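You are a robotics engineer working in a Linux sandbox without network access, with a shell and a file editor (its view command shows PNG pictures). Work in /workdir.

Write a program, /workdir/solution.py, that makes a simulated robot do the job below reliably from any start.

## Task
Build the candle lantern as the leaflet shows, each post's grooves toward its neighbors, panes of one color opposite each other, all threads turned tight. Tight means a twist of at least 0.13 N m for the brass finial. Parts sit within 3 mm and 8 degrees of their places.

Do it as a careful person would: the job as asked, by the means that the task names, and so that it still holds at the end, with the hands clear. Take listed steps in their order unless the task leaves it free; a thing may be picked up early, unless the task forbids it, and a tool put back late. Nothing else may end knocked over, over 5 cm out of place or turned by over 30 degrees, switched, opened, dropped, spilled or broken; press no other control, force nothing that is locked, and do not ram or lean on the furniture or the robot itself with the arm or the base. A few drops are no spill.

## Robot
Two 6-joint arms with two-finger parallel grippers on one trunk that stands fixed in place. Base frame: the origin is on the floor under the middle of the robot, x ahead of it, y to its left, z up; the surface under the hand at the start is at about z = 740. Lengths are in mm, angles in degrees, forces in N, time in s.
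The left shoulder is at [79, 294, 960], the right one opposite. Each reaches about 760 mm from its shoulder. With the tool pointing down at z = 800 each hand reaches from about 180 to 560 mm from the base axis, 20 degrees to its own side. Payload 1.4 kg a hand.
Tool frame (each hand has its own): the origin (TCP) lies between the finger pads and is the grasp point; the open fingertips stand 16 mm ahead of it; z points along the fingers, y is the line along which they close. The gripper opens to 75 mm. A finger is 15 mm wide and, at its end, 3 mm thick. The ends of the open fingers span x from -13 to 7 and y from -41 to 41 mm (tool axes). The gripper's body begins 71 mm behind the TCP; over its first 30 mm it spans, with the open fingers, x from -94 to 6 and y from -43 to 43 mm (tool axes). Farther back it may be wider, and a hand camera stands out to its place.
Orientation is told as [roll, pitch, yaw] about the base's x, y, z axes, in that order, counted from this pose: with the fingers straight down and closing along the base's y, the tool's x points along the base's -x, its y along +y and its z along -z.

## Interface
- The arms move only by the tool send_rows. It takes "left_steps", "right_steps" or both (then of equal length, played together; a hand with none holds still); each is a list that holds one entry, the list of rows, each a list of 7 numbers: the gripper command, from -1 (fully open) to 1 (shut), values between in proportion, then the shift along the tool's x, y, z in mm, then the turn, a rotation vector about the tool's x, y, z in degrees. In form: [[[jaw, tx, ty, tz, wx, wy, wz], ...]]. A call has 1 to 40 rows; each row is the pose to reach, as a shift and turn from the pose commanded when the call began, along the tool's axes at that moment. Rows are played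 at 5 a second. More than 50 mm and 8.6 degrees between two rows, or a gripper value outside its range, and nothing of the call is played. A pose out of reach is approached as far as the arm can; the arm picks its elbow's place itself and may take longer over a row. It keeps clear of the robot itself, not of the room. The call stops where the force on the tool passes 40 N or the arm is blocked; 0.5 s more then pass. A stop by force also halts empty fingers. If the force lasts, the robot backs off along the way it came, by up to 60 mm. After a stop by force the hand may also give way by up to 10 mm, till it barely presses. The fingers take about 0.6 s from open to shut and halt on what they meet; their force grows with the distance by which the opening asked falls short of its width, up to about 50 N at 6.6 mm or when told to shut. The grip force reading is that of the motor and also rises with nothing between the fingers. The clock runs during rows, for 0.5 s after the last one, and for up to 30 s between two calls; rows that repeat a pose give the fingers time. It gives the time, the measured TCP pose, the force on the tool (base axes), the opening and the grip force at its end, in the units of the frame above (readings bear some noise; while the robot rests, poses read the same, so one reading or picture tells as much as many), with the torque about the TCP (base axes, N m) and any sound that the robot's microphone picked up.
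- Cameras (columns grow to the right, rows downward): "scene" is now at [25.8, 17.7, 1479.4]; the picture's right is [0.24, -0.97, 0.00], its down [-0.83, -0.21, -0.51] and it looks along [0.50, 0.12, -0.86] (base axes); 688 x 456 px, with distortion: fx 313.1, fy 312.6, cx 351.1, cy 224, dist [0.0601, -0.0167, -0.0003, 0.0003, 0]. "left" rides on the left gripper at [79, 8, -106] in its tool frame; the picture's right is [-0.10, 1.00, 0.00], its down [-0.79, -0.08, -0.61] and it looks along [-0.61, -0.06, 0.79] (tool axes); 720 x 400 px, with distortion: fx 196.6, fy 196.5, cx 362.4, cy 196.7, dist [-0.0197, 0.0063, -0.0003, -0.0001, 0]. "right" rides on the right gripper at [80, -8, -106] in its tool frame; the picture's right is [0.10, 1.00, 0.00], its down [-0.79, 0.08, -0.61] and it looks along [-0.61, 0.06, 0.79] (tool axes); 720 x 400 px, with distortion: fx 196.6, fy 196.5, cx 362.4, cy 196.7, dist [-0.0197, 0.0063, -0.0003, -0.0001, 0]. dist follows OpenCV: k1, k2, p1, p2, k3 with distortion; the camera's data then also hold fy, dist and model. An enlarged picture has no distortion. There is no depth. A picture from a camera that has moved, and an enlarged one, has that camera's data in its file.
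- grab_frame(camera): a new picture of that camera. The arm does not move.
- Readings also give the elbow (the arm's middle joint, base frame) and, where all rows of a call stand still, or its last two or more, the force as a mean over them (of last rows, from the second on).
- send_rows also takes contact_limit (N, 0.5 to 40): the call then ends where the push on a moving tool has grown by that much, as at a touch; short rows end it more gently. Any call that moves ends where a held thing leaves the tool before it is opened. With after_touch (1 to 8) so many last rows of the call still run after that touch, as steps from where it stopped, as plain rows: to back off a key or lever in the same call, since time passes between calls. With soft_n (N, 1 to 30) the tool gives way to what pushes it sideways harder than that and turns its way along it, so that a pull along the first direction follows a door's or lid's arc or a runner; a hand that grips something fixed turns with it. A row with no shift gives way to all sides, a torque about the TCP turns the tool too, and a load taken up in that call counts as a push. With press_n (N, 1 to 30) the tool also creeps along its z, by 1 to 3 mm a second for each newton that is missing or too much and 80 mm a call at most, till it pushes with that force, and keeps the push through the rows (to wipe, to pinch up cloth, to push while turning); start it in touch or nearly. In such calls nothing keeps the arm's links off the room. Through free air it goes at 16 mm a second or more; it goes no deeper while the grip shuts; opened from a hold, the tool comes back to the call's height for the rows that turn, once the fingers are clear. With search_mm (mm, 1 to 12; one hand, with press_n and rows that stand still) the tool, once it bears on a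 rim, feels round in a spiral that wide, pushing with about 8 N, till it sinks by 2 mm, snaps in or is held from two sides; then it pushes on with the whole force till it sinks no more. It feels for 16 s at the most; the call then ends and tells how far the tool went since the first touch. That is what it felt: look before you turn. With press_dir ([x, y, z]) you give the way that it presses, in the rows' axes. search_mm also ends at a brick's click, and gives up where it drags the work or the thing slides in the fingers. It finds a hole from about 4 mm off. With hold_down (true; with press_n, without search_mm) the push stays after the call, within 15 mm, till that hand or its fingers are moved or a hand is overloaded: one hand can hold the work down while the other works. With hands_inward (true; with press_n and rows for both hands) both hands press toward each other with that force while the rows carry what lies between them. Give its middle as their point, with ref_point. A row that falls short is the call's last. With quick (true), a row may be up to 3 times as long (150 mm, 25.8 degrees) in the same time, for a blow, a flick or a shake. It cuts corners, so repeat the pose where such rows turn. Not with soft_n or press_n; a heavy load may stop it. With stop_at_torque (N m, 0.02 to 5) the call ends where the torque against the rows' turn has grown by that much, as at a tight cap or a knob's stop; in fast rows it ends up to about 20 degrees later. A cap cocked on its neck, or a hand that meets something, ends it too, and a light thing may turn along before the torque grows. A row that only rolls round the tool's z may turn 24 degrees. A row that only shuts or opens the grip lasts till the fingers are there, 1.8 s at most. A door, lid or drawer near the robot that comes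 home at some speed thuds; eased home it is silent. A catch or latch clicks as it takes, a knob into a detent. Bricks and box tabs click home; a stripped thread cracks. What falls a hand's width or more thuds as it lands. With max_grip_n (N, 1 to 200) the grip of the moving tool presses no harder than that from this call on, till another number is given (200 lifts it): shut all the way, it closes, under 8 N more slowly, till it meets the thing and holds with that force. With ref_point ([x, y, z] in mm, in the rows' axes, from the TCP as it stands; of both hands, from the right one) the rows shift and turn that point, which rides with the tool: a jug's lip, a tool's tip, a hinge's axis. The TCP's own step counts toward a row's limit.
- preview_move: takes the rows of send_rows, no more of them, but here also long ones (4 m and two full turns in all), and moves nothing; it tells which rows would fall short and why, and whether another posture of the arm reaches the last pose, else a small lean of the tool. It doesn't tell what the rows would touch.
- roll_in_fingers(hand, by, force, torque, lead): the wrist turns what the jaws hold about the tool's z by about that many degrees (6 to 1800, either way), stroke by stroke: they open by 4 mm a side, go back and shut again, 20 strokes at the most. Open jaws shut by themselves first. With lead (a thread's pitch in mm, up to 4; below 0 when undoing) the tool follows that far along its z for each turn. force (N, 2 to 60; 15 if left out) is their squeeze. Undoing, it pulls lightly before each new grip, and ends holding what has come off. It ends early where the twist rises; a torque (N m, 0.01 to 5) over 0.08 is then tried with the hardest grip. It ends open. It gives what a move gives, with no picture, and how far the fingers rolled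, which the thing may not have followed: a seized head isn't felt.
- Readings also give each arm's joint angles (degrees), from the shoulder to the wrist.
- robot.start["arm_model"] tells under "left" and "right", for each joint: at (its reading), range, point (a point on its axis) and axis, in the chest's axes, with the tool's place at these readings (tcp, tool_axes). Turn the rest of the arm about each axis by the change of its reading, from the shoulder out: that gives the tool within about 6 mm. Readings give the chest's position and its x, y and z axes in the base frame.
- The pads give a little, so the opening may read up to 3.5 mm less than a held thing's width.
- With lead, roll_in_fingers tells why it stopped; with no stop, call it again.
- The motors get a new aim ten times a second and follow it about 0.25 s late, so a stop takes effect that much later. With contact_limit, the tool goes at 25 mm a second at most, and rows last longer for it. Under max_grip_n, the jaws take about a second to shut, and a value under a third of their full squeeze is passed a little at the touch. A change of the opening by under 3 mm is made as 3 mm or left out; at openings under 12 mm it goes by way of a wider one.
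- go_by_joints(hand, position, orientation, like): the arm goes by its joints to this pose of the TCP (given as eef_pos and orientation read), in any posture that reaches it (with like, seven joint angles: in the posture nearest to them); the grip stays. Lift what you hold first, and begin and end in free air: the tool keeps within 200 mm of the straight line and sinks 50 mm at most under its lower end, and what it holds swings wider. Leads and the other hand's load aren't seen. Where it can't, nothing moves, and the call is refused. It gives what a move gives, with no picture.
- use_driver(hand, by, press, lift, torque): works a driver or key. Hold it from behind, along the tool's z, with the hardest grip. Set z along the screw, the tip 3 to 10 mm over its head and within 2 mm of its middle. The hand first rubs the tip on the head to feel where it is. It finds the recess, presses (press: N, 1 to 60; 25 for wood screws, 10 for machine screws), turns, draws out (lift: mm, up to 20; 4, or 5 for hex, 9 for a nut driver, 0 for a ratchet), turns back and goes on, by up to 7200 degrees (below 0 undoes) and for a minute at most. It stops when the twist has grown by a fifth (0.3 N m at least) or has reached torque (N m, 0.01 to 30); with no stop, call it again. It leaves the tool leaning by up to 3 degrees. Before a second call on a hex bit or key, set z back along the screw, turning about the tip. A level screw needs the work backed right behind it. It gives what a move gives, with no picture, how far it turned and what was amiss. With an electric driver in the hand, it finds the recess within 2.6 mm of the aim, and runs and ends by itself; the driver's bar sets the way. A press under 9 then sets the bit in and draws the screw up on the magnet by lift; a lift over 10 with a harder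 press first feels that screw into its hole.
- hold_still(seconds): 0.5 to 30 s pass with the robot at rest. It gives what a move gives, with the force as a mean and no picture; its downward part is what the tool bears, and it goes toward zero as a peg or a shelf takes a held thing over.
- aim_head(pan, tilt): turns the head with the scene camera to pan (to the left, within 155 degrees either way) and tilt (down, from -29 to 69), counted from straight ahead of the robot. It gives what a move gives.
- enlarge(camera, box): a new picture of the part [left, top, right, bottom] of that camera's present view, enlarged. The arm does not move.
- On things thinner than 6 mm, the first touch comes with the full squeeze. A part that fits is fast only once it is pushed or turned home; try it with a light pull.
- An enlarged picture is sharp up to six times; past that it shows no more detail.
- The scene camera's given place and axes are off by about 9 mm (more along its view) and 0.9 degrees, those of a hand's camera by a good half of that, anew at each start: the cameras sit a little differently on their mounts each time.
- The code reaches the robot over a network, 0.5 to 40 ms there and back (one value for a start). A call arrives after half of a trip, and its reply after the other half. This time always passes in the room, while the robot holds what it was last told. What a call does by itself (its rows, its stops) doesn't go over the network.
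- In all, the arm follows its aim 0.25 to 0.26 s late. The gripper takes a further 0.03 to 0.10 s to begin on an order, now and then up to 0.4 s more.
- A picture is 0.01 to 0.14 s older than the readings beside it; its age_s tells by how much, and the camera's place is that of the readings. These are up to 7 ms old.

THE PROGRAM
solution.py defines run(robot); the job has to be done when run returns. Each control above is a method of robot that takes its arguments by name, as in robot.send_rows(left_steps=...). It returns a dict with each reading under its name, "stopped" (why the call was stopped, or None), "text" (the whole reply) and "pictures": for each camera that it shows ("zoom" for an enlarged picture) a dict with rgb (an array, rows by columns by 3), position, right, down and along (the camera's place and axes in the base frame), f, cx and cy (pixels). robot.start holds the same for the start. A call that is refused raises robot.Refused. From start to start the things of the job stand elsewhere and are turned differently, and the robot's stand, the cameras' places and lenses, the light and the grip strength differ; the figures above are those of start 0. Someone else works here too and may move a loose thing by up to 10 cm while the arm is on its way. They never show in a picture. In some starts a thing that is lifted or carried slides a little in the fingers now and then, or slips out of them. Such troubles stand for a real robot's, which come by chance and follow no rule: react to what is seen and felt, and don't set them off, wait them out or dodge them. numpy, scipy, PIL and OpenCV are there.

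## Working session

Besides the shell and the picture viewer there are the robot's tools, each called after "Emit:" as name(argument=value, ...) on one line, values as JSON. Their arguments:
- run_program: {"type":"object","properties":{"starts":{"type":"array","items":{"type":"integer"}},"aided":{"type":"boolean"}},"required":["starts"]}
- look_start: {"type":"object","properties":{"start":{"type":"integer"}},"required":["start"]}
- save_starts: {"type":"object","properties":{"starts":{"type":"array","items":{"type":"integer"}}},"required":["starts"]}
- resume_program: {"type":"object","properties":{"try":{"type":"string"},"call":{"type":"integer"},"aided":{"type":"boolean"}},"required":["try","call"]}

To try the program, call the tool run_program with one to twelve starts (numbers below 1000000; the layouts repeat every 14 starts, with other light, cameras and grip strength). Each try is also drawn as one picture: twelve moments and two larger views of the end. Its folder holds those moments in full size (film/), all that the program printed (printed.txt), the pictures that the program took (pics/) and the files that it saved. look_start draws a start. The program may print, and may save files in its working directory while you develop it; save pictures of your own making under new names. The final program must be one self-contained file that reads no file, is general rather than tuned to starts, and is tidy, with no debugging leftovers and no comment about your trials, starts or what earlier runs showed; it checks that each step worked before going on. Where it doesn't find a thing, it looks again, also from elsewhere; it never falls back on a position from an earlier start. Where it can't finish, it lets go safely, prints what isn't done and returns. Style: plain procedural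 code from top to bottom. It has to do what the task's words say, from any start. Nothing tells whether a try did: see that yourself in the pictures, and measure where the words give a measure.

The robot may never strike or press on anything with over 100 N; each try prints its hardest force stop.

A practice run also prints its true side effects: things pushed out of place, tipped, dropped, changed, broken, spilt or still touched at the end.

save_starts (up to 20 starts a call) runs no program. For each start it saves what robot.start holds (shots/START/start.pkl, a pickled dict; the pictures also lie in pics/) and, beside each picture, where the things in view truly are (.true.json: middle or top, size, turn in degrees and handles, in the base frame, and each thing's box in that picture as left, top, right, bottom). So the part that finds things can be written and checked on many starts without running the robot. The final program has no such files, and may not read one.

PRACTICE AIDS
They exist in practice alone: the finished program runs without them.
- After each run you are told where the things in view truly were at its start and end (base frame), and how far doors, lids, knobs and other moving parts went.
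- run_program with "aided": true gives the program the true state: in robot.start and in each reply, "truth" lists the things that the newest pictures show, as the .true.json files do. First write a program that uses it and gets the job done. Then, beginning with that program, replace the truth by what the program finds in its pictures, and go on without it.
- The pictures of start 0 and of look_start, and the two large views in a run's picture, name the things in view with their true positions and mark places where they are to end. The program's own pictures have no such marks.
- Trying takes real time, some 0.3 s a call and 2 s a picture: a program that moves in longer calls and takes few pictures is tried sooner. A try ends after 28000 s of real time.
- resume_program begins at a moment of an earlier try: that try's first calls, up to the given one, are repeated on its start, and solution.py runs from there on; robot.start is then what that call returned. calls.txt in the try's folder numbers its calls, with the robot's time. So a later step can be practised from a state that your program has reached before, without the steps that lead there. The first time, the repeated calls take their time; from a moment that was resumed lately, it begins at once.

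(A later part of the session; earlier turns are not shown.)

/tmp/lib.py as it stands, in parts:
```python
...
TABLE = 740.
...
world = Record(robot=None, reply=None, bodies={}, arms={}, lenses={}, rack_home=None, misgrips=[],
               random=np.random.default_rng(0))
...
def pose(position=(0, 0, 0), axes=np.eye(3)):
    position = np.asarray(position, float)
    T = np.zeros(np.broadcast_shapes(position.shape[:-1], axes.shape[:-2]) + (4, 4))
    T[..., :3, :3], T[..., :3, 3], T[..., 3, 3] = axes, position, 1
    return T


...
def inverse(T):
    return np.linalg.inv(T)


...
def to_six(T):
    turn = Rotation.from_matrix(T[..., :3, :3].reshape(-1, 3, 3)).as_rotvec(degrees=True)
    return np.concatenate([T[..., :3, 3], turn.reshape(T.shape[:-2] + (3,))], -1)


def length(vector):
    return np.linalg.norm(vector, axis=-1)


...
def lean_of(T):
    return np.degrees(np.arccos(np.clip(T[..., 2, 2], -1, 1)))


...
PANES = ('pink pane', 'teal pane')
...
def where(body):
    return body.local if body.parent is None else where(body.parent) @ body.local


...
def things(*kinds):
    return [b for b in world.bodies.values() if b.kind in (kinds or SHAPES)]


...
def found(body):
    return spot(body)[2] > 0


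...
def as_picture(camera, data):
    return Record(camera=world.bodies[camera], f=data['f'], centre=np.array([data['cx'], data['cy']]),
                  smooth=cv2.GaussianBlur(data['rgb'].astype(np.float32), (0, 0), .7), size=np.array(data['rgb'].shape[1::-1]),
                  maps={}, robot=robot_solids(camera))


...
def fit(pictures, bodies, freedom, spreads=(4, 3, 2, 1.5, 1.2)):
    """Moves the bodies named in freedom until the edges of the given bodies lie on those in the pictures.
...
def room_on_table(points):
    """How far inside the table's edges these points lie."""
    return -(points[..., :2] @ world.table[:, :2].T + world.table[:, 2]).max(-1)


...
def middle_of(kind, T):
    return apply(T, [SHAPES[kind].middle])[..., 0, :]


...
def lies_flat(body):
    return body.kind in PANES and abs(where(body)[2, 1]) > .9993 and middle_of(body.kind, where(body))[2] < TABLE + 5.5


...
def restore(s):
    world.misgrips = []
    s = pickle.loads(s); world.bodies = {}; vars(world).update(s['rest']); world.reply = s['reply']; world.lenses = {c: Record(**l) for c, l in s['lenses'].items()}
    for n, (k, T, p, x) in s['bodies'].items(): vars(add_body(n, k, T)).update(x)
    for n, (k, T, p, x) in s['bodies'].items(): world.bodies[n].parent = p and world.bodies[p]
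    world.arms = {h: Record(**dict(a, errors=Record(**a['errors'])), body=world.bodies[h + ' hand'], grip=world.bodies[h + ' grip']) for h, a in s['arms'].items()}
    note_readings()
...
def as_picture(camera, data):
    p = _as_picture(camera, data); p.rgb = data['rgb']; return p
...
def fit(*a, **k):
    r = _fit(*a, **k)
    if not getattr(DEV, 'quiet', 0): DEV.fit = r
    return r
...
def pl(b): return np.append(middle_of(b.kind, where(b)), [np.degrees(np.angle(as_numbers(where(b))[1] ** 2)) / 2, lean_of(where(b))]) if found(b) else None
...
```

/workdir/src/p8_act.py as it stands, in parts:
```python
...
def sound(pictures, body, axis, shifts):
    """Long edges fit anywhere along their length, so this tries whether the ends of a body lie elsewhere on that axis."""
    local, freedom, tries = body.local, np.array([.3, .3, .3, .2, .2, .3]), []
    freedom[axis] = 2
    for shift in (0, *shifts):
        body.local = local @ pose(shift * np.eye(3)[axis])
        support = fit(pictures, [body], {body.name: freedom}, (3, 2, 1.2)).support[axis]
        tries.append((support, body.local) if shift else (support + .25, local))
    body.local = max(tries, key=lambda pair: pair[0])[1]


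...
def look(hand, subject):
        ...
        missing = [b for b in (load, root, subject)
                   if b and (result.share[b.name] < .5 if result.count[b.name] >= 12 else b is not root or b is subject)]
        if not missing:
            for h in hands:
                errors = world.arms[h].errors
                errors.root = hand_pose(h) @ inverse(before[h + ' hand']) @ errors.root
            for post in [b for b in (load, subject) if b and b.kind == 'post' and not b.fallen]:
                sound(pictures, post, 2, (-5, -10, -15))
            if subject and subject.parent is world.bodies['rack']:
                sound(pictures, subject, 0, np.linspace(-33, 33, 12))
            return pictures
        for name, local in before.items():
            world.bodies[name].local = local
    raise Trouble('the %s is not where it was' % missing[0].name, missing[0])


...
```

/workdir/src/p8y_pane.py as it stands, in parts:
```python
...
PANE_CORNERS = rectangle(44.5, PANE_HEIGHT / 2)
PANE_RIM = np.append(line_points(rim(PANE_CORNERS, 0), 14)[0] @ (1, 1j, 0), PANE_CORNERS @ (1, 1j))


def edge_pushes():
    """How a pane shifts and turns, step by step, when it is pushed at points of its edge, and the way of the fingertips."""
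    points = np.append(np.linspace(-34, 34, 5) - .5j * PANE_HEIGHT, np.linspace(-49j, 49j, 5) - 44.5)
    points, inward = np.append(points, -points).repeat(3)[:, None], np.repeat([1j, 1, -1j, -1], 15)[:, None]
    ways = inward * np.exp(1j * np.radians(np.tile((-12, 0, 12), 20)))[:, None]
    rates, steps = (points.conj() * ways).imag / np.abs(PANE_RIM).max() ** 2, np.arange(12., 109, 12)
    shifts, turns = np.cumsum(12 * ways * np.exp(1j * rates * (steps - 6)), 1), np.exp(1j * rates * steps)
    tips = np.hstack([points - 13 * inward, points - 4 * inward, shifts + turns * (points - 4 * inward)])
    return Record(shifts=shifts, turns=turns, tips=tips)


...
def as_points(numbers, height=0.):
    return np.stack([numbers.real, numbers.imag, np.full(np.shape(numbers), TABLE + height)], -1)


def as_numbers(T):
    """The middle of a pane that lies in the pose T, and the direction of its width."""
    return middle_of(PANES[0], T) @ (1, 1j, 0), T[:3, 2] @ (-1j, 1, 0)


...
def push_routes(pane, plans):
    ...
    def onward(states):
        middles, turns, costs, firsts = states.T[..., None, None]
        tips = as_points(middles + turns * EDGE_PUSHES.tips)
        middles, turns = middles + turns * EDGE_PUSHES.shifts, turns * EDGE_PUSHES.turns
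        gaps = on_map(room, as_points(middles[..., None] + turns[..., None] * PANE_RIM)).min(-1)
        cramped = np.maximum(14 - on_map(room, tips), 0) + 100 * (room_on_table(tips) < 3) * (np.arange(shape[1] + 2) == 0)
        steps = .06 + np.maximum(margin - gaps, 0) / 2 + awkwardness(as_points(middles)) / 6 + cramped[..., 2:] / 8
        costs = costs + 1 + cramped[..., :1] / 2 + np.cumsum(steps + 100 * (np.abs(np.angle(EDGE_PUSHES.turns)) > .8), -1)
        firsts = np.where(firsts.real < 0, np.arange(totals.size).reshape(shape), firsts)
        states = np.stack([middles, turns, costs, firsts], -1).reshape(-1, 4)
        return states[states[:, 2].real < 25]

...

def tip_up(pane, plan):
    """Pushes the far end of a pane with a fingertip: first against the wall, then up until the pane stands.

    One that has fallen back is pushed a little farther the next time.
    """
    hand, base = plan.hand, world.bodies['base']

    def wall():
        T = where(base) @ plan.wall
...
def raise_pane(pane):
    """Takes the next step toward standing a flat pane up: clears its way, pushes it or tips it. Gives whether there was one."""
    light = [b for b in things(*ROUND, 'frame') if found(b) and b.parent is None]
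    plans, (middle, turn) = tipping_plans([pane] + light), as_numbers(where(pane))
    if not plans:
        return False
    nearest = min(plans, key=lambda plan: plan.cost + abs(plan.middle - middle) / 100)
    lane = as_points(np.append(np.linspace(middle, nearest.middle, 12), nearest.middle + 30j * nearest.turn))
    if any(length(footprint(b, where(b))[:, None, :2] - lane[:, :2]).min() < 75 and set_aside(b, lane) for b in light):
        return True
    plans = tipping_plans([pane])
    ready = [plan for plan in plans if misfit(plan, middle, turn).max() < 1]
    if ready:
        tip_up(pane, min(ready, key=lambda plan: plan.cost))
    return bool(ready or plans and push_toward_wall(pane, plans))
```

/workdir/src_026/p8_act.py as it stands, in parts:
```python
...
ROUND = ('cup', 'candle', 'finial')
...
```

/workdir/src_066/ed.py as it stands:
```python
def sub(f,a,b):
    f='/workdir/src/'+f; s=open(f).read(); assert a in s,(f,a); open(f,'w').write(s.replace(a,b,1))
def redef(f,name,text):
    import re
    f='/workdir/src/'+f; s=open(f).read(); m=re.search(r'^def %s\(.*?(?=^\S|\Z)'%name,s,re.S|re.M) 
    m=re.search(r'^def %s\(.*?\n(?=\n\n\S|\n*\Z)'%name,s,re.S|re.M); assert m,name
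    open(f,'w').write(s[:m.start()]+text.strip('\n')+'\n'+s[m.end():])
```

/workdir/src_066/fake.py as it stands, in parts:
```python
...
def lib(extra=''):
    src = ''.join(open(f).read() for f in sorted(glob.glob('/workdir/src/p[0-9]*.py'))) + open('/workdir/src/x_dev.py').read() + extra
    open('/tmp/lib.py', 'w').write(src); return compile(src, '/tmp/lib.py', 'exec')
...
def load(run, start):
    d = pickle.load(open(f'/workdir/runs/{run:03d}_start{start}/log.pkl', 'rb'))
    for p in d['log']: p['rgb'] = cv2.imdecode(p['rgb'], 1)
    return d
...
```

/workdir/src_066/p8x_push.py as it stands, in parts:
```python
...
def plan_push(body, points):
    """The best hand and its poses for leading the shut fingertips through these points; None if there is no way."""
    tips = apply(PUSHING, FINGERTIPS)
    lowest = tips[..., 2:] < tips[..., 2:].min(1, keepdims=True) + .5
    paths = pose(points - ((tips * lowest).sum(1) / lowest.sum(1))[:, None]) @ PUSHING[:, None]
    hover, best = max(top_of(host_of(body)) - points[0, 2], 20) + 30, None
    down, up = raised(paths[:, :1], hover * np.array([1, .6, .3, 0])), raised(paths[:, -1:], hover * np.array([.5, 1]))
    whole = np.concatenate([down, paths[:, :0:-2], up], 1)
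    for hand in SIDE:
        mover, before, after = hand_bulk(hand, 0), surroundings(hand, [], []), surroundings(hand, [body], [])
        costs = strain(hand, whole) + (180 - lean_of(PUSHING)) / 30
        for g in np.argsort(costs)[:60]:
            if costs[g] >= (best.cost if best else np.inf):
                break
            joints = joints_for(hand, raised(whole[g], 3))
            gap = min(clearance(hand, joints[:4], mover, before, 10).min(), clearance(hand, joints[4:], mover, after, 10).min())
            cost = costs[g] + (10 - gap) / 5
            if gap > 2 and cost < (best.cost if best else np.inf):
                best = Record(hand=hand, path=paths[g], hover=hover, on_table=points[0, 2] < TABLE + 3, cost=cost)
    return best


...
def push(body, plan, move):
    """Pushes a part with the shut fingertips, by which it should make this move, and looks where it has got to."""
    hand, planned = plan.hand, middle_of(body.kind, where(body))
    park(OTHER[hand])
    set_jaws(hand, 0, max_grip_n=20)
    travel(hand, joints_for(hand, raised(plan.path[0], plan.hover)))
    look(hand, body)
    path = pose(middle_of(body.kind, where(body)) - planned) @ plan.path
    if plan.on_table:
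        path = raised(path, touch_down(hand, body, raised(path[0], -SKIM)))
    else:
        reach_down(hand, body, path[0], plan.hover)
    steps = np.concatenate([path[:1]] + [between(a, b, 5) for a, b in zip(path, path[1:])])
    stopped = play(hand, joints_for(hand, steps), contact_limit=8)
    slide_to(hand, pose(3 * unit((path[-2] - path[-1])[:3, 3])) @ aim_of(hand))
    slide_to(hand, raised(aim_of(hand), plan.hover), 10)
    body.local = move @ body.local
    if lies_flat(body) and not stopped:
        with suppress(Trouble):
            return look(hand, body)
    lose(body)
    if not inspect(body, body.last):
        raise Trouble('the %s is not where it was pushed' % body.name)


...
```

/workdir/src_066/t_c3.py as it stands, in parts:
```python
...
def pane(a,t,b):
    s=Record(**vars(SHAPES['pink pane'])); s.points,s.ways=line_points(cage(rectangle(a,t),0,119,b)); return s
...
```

View /workdir/v/p.png

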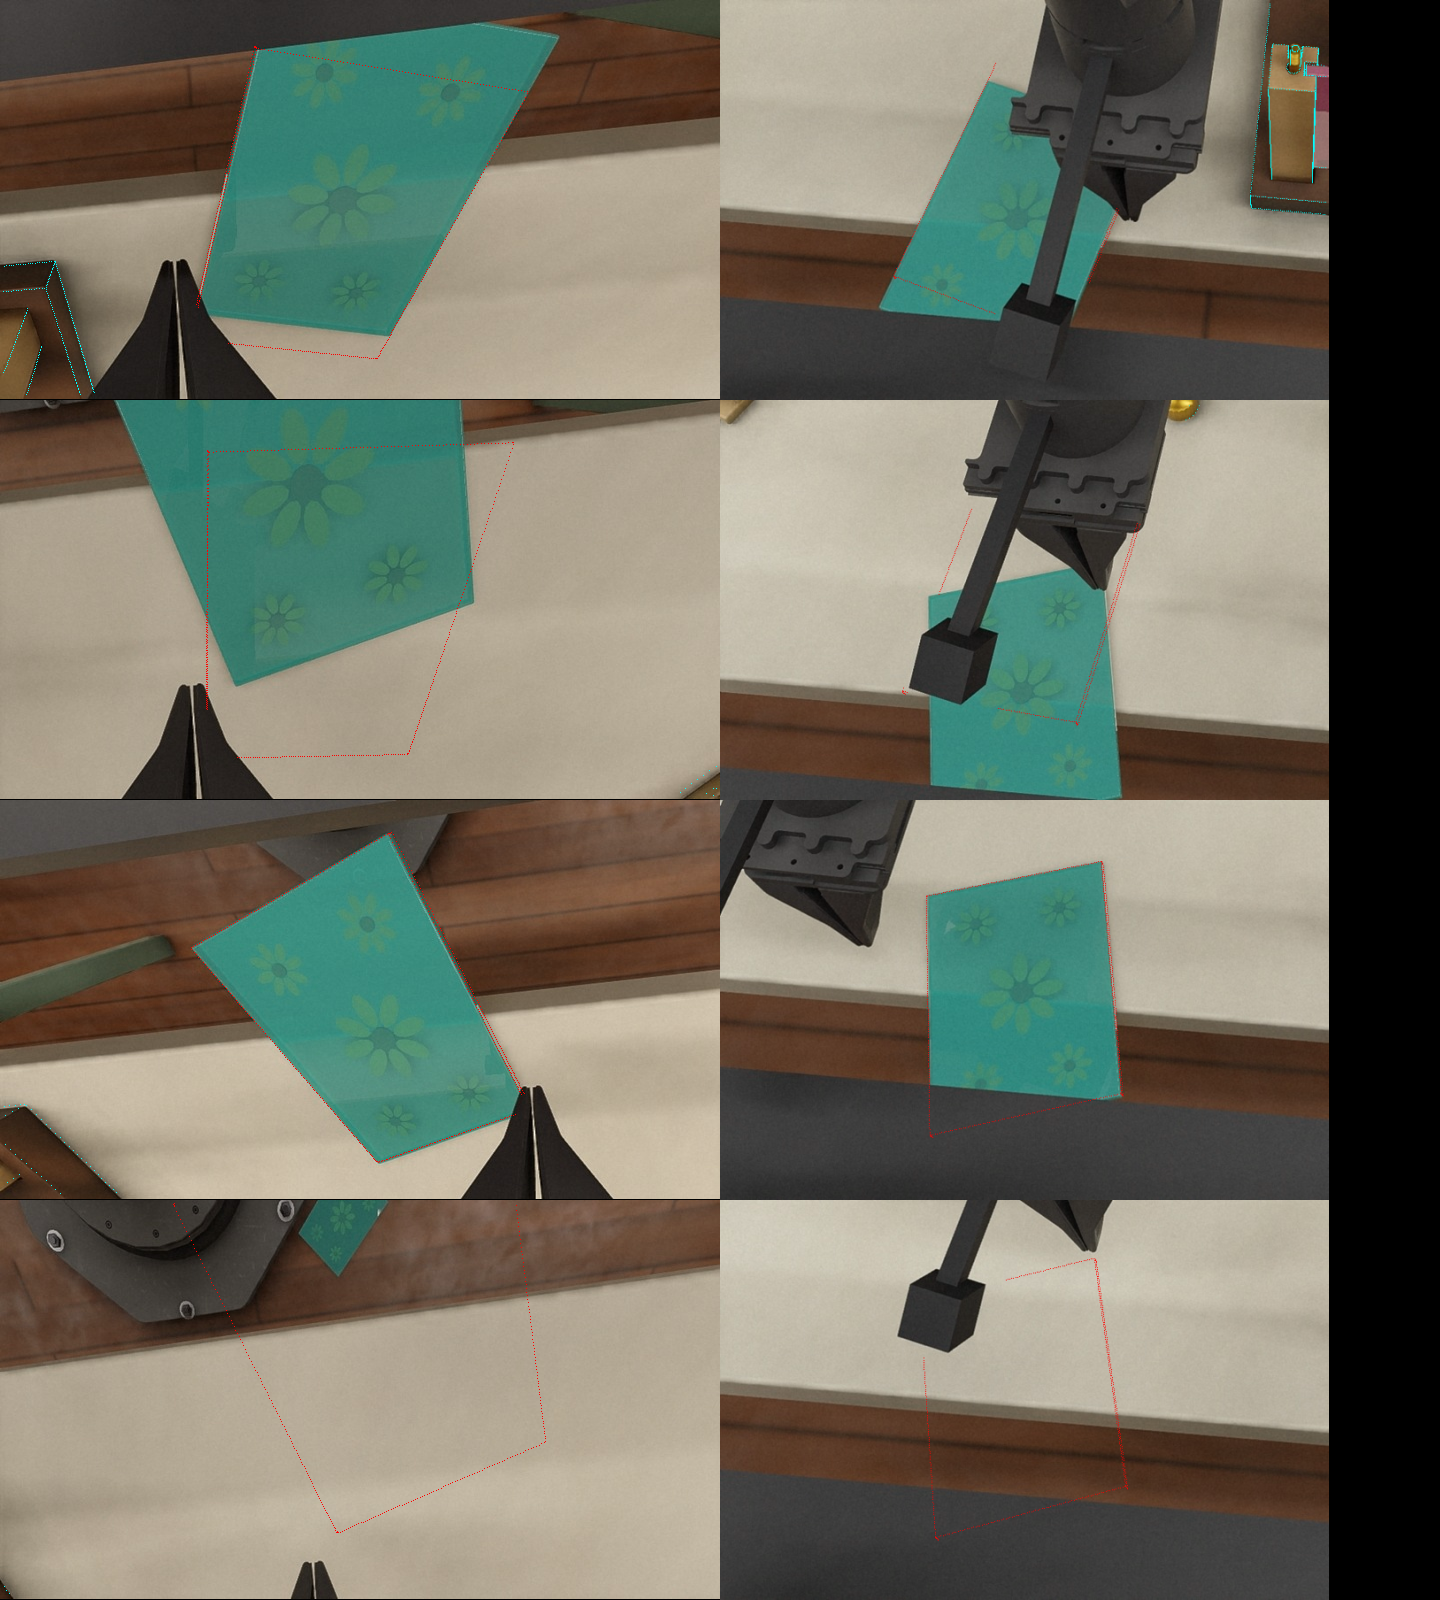

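```bash
cd /workdir/src; cat > /tmp/e.py <<'E'
from ed import *
sub('p8_act.py', """            if subject and subject.parent is world.bodies['rack']:
                sound(pictures, subject, 0, np.linspace(-33, 33, 12))
""", """            if subject and subject.kind in PANES and root.kind != 'base':
                for axis in (0, 2) if subject.fallen else (0,):
                    sound(pictures, subject, axis, np.linspace(-33, 33, 12))
""")
sub('p8x_push.py', """    whole = np.concatenate([down, paths[:, :0:-2], up], 1)
""", """    whole = np.concatenate([down, paths[:, :0:-2], up], 1)
    skims = points[0, 2] < TABLE + 3 and room_on_table(points[0]) > 0
""")
sub('p8x_push.py', "on_table=points[0, 2] < TABLE + 3, cost=cost", "skims=skims, cost=cost")
sub('p8x_push.py', "if plan.on_table:", "if plan.skims:")
sub('p8y_pane.py', """def edge_pushes():""", """def edge_pushes():""")
sub('p8y_pane.py', """PANE_CORNERS @ (1, 1j))
""", """PANE_CORNERS @ (1, 1j))
BRINK = 28.
""")
sub('p8y_pane.py', """        costs = costs + 1 + cramped""", """        steps += np.maximum(BRINK - room_on_table(as_points(middles)), 0) / 8
        costs = costs + 1 + cramped""")
sub('p8y_pane.py', """def tip_up(pane, plan):""", '''def draw_in(pane):
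    """Pushes a pane that juts out over the table's edge back from outside. Gives whether there was a way."""
    middle, turn = as_numbers(where(pane))
    outward = world.table[(world.table @ (middle.real, middle.imag, 1)).argmax(), :2] @ (1, 1j)
    reach = 1 / np.abs(((outward / turn).real, (outward / turn).imag) / PANE_CORNERS[0]).max()
    distances = np.linspace(reach + 13, room_on_table(as_points(middle)) + 12, 9)
    plan = plan_push(pane, as_points(middle + outward * distances, .5))
    if plan:
        push(pane, plan, pose(as_points(outward * (distances[-1] - reach - 4), -TABLE)))
    return bool(plan)


def tip_up(pane, plan):''')
sub('p8y_pane.py', """    light = [b for b in things(*ROUND, 'frame') if found(b) and b.parent is None]
""", """    if room_on_table(middle_of(pane.kind, where(pane))) < BRINK and draw_in(pane):
        return True
    light = [b for b in things(*ROUND, 'frame') if found(b) and b.parent is None]
""")
E
python3 - < /tmp/e.py; cat > t_di.py <<'E'
from fake import *
exec(lib())
d=pickle.load(open('/workdir/runs/069_start187/log.pkl','rb'))
def push(b,p,m): print('  push',p.hand,'%.1f'%p.cost,p.skims,p.path[0,:3,3],p.path[-1,:3,3],'lean %.0f'%(180-lean_of(p.path[0])),pl(b),m[:3,3])
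for c in sorted(d['states']):
    restore(d['states'][c]); b=world.bodies['pane 3']
    if found(b) and lies_flat(b): print(c, draw_in(b))
for run,S in ((69,187),(68,170),(68,168),(68,174),(68,175),(69,178),(69,186),(69,181),(69,184)):
    d=pickle.load(open(f'/workdir/runs/{run:03d}_start{S}/log.pkl','rb')); n=0
    for e in d['log']:
        if e['f']=='look' and str(e['args'][1]).startswith('pane'):
            restore(e['after']); b=world.bodies[e['args'][1]]; T=b.local
            if not b.fallen: continue
            pics=[as_picture(p['cam'], dict(p, rgb=cv2.imdecode(p['rgb'],1))) for p in e['pics']]; n+=1
            s0=fit(pics,[b],{b.name:np.full(6,.01)},(1.2,)).overall; b.local=T
            for a in (0,2): sound(pics,b,a,np.linspace(-33,33,12))
            m=to_six(inverse(T)@b.local)
            if length(m[:3])>.01: print(S,e['call'],m[:3],'%.2f -> %.2f'%(s0,fit(pics,[b],{b.name:np.full(6,.01)},(1.2,)).overall))
    print(S,n,'looks')
E
python3 t_di.py
```

```text
  push left 1.4 False [173.2 190.  756.5] [225.3 190.5 756.5] lean 20 [246.3 193.6 742.5 -86.8  90. ] [43.1  0.4  0. ]
640 True
  push left 1.4 False [173.2 190.  756.5] [225.3 190.5 756.5] lean 20 [246.3 193.6 742.5 -86.8  90. ] [43.1  0.4  0. ]
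655 True
  push left 1.4 False [173.6 189.7 756.5] [225.3 190.3 756.5] lean 20 [246.7 193.3 742.5 -86.5  90. ] [42.7  0.4  0. ]
690 True
  push left 1.1 False [173.6 192.6 756.5] [225.3 193.1 756.5] lean 0 [246.7 193.3 742.5 -86.5  90. ] [42.7  0.4  0. ]
709 True
  push left 1.4 False [173.  201.  756.5] [225.2 201.5 756.5] lean 20 [246.4 204.6 742.5 -83.1  90. ] [43.2  0.4  0. ]
724 True
  push left 0.9 False [181.2 159.  756.5] [225.7 159.4 756.5] lean 0 [256.  159.7 742.5  76.3  90. ] [35.5  0.4  0. ]
739 True
762 False
778 False
187 11 looks
170 940 [-2.1 -0.1  0. ] 0.69 -> 0.75
170 954 [-1.8 -0.1 -0. ] 0.59 -> 0.72
170 1266 [33.2 -0.   0. ] 0.71 -> 0.39
170 59 looks
168 890 [-32.1  -0.    7.8] 0.92 -> 0.67
168 16 looks
174 11 looks
175 11 looks
178 7 looks
186 609 [-2.1 -0.  -0.1] 0.96 -> 0.95
186 3 looks
181 832 [ 0.  -0.  -9.8] 0.63 -> 0.83
181 11 looks
184 1 looks
```

```bash
cd /workdir/src; cat > /tmp/e.py <<'E'
from ed import *
sub('p8_act.py', """        support = fit(pictures, [body], {body.name: freedom}, (3, 2, 1.2)).support[axis]
        tries.append((support, body.local) if shift else (support + .25, local))
""", """        result = fit(pictures, [body], {body.name: freedom}, (3, 2, 1.2))
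        merit = result.support[axis] + 2 * result.overall
        tries.append((merit, body.local) if shift else (merit + .3, local))
""")
sub('p8_act.py', "np.linspace(-33, 33, 12)", "np.linspace(-33, 33, 22)")
sub('p8y_pane.py', "reach + 13, room", "reach + 11, room")
E
python3 - < /tmp/e.py; sed -i 's/np.linspace(-33,33,12)/np.linspace(-33,33,22)/' t_di.py t_lk.py; python3 t_di.py | grep -v "^  push"; python3 t_lk.py rack 68 168 169 170 172 173 174 175 176 177 | tr '|' '\n' | grep -vE "\[-?0\.\]|^ *$"; python3 t_lk.py rack 69 178 179 180 181 182 184 186 187 188 | tr '|' '\n' | grep -vE "\[-?0\.\]|^ *$"; grep -H SOUND ../runs/069_*/trace.txt
```

```text
640 True
655 True
690 True
709 True
724 True
739 True
762 False
778 True
187 736 [-0.   0.  15.9] 0.55 -> 0.72
187 741 [ 0.  0. 17.] 0.57 -> 0.70
187 11 looks
170 651 [-0.1 -0.   0. ] 0.68 -> 0.68
170 755 [ -0.1   0.  -24.5] 0.10 -> 0.18
170 954 [-1.8 -0.  -0. ] 0.59 -> 0.71
170 1266 [ 3.2 -0.1 -0.1] 0.71 -> 0.73
170 59 looks
168 722 [-0.1 -0.1 -5.5] 0.54 -> 0.69
168 775 [-1.8  0.  -0. ] 0.59 -> 0.75
168 890 [-0.   0.1 -4.1] 0.92 -> 0.92
168 16 looks
174 11 looks
175 1021 [ 0.3 -0.2  0.2] 0.69 -> 0.75
175 11 looks
178 751 [-0.1  0.2 -1.1] 0.66 -> 0.89
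178 7 looks
186 609 [-1.1 -0.  -0. ] 0.96 -> 0.96
186 797 [0.  0.  4.8] 0.77 -> 0.77
186 3 looks
181 832 [ 0.  -0.  -9.9] 0.63 -> 0.83
181 11 looks
184 1 looks
 173 686 pane 1 0.63 [-26.4] 0.4s 
178 588 pane 0 0.66 [-0.4] 0.3s 
../runs/069_start178/trace.txt: 698  910s   SOUND pane 1 [-0.3  0.  -0.   0.   0.   0. ]
../runs/069_start184/trace.txt: 260  362s   SOUND post 0 [-0.  -0.  -6.7 -0.  -0.   0. ]
../runs/069_start187/trace.txt: 372  469s   SOUND post 1 [  0.    0.  -15.1   0.    0.    0.1]
```

```bash
cd /workdir; ls; ls src; wc -l src/p[0-9]*.py
```

```text
__pycache__
cases
dev
order.txt
overviews.pkl
pics
runs
shots
solution.py
solution_066.py
src
src_026
src_060
src_066
start0
v
e_drop.py
e_height.py
e_lever.py
e_pane0.py
e_pane1.py
e_pane2.py
e_pane3.py
e_pane4.py
e_panes.py
e_prev.py
e_rack.py
e_settle.py
e_survey.py
e_turn.py
ed.py
fake.py
last.sh
mk.sh
old_pane.txt
p1_kin.py
p2_shapes.py
p3_move.py
p4_see.py
p5_find.py
p6_cal.py
p6z_hunt.py
p7_plan.py
p8_act.py
p8x_push.py
p8y_pane.py
p8z_turn.py
p9_job.py
plan_view.py
rs.sh
seg.sh
sv.py
t_a.py
t_b.py
t_c.py
t_c2.py
t_c3.py
t_d.py
t_di.py
t_e.py
t_f.py
t_fb.py
t_flip.py
t_g.py
t_gh.py
t_gq.py
t_gr.py
t_gs.py
t_h.py
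t_i.py
t_ins.py
t_j.py
t_k.py
t_l.py
t_lk.py
t_m.py
t_n.py
t_o.py
t_p.py
t_q.py
t_r.py
t_rec.py
t_rec2.py
t_rec3.py
t_s.py
t_t.py
t_tab.py
t_tab2.py
t_tab3.py
t_u.py
t_v.py
t_w.py
t_wo.py
t_x.py
t_y.py
t_z.py
tr.sh
x_dev.py
   240 src/p1_kin.py
   251 src/p2_shapes.py
   361 src/p3_move.py
   326 src/p4_see.py
   282 src/p5_find.py
    93 src/p6_cal.py
   349 src/p6z_hunt.py
   217 src/p7_plan.py
   325 src/p8_act.py
   106 src/p8x_push.py
   191 src/p8y_pane.py
    92 src/p8z_turn.py
   326 src/p9_job.py
  3159 total
```

```bash
cd /workdir/src; grep -n "def sound" -A 60 p*.py | head -150; grep -n "sound(" p*.py
```

```text
p8_act.py:21:def sound(pictures, body, axis, shifts):
p8_act.py-22-    """Long edges fit anywhere along their length, so this tries whether the ends of a body lie elsewhere on that axis."""
p8_act.py-23-    local, freedom, tries = body.local, np.array([.3, .3, .3, .2, .2, .3]), []
p8_act.py-24-    freedom[axis] = 2
p8_act.py-25-    for shift in (0, *shifts):
p8_act.py-26-        body.local = local @ pose(shift * np.eye(3)[axis])
p8_act.py-27-        result = fit(pictures, [body], {body.name: freedom}, (3, 2, 1.2))
p8_act.py-28-        merit = result.support[axis] + 2 * result.overall
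p8_act.py-29-        tries.append((merit, body.local) if shift else (merit + .3, local))
p8_act.py-30-    body.local = max(tries, key=lambda pair: pair[0])[1]
p8_act.py-31-
p8_act.py-32-
p8_act.py-33-def flatten(hand, pane):
p8_act.py-34-    """A pane lies flat between the pads: takes out of the model what it has beyond a degree and a millimetre."""
p8_act.py-35-    T = inverse(hand_pose(hand)) @ where(pane)
p8_act.py-36-    skew = np.cross(T[:3, 1] * np.sign(T[1, 1]), LEFT)
p8_act.py-37-    T = pose(axes=about(unit(skew), max(np.degrees(length(skew)) - 1, 0))) @ T
p8_act.py-38-    offset = T[:3, 3] @ T[:3, 1] * np.sign(T[1, 1])
p8_act.py-39-    put(pane, hand_pose(hand) @ pose((np.clip(offset, -1, 1) - offset) * LEFT) @ T)
p8_act.py-40-
p8_act.py-41-
p8_act.py-42-def look(hand, subject):
p8_act.py-43-    """Fits the hands, the load and a thing on the table to new pictures of all cameras that face them."""
p8_act.py-44-    arm, load = world.arms[hand], load_of(hand)
p8_act.py-45-    settle(hand)
p8_act.py-46-    check_hold(hand)
p8_act.py-47-    if load and load.kind in PANES:
p8_act.py-48-        flatten(hand, load)
p8_act.py-49-    held, root = family(arm.body)[1:], subject and lineage(subject)[-1]
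p8_act.py-50-    fixed = family(root) if root else []
p8_act.py-51-    points = corners_of(held + fixed)
p8_act.py-52-    hands = [h for h in SIDE if h == hand or in_view(h, hand_pose(h), skin_points(held + fixed)).mean() > .08]
p8_act.py-53-    pictures = [snap(h, points, 16) for h in hands] + [snap('scene', points, 6)]
p8_act.py-54-    freedom = {**{h + ' hand': HAND_DRIFT for h in hands}, **{b.name: leeway(b, b is subject) for b in fixed}}
p8_act.py-55-    if load:
p8_act.py-56-        T = where(load)
p8_act.py-57-        put(arm.grip, upright(hand_pose(hand)[:3, 3], bearing(hand_pose(hand)[:3, 1]) - 90))
p8_act.py-58-        put(load, T)
p8_act.py-59-        freedom[arm.grip.name] = SLIDE
p8_act.py-60-    before = {name: world.bodies[name].local for name in freedom}
p8_act.py-61-    for doubt in (1, 2.5, 4):
p8_act.py-62-        if root and doubt > 1:
p8_act.py-63-            search(pictures, fixed, root, leeway(root, True) * doubt, 5, 400)
p8_act.py-64-            if subject is not root:
p8_act.py-65-                search(pictures, [subject], subject, leeway(subject, True) * doubt / 2, 4, 300)
p8_act.py-66-        if load:
p8_act.py-67-            fit(pictures, fixed, freedom, (6, 4))
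p8_act.py-68-            search(pictures, held, arm.grip, SLIDE * doubt * (doubt * .6, .6, .9, .6, .8, .6), 5, 400)
p8_act.py-69-        result = fit(pictures, fixed + held, freedom, (6, 4, 3, 2, 1.5, 1.2))
p8_act.py-70-        missing = [b for b in (load, root, subject)
p8_act.py-71-                   if b and (result.share[b.name] < .5 if result.count[b.name] >= 12 else b is not root or b is subject)]
p8_act.py-72-        if not missing:
p8_act.py-73-            for h in hands:
p8_act.py-74-                errors = world.arms[h].errors
p8_act.py-75-                errors.root = hand_pose(h) @ inverse(before[h + ' hand']) @ errors.root
p8_act.py-76-            for post in [b for b in (load, subject) if b and b.kind == 'post' and not b.fallen]:
p8_act.py-77-                sound(pictures, post, 2, (-5, -10, -15))
p8_act.py-78-            if subject and subject.kind in PANES and root.kind != 'base':
p8_act.py-79-                for axis in (0, 2) if subject.fallen else (0,):
p8_act.py-80-                    sound(pictures, subject, axis, np.linspace(-33, 33, 22))
p8_act.py-81-            return pictures
p8_act.py:21:def sound(pictures, body, axis, shifts):
p8_act.py:77:                sound(pictures, post, 2, (-5, -10, -15))
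p8_act.py:80:                    sound(pictures, subject, axis, np.linspace(-33, 33, 22))
```

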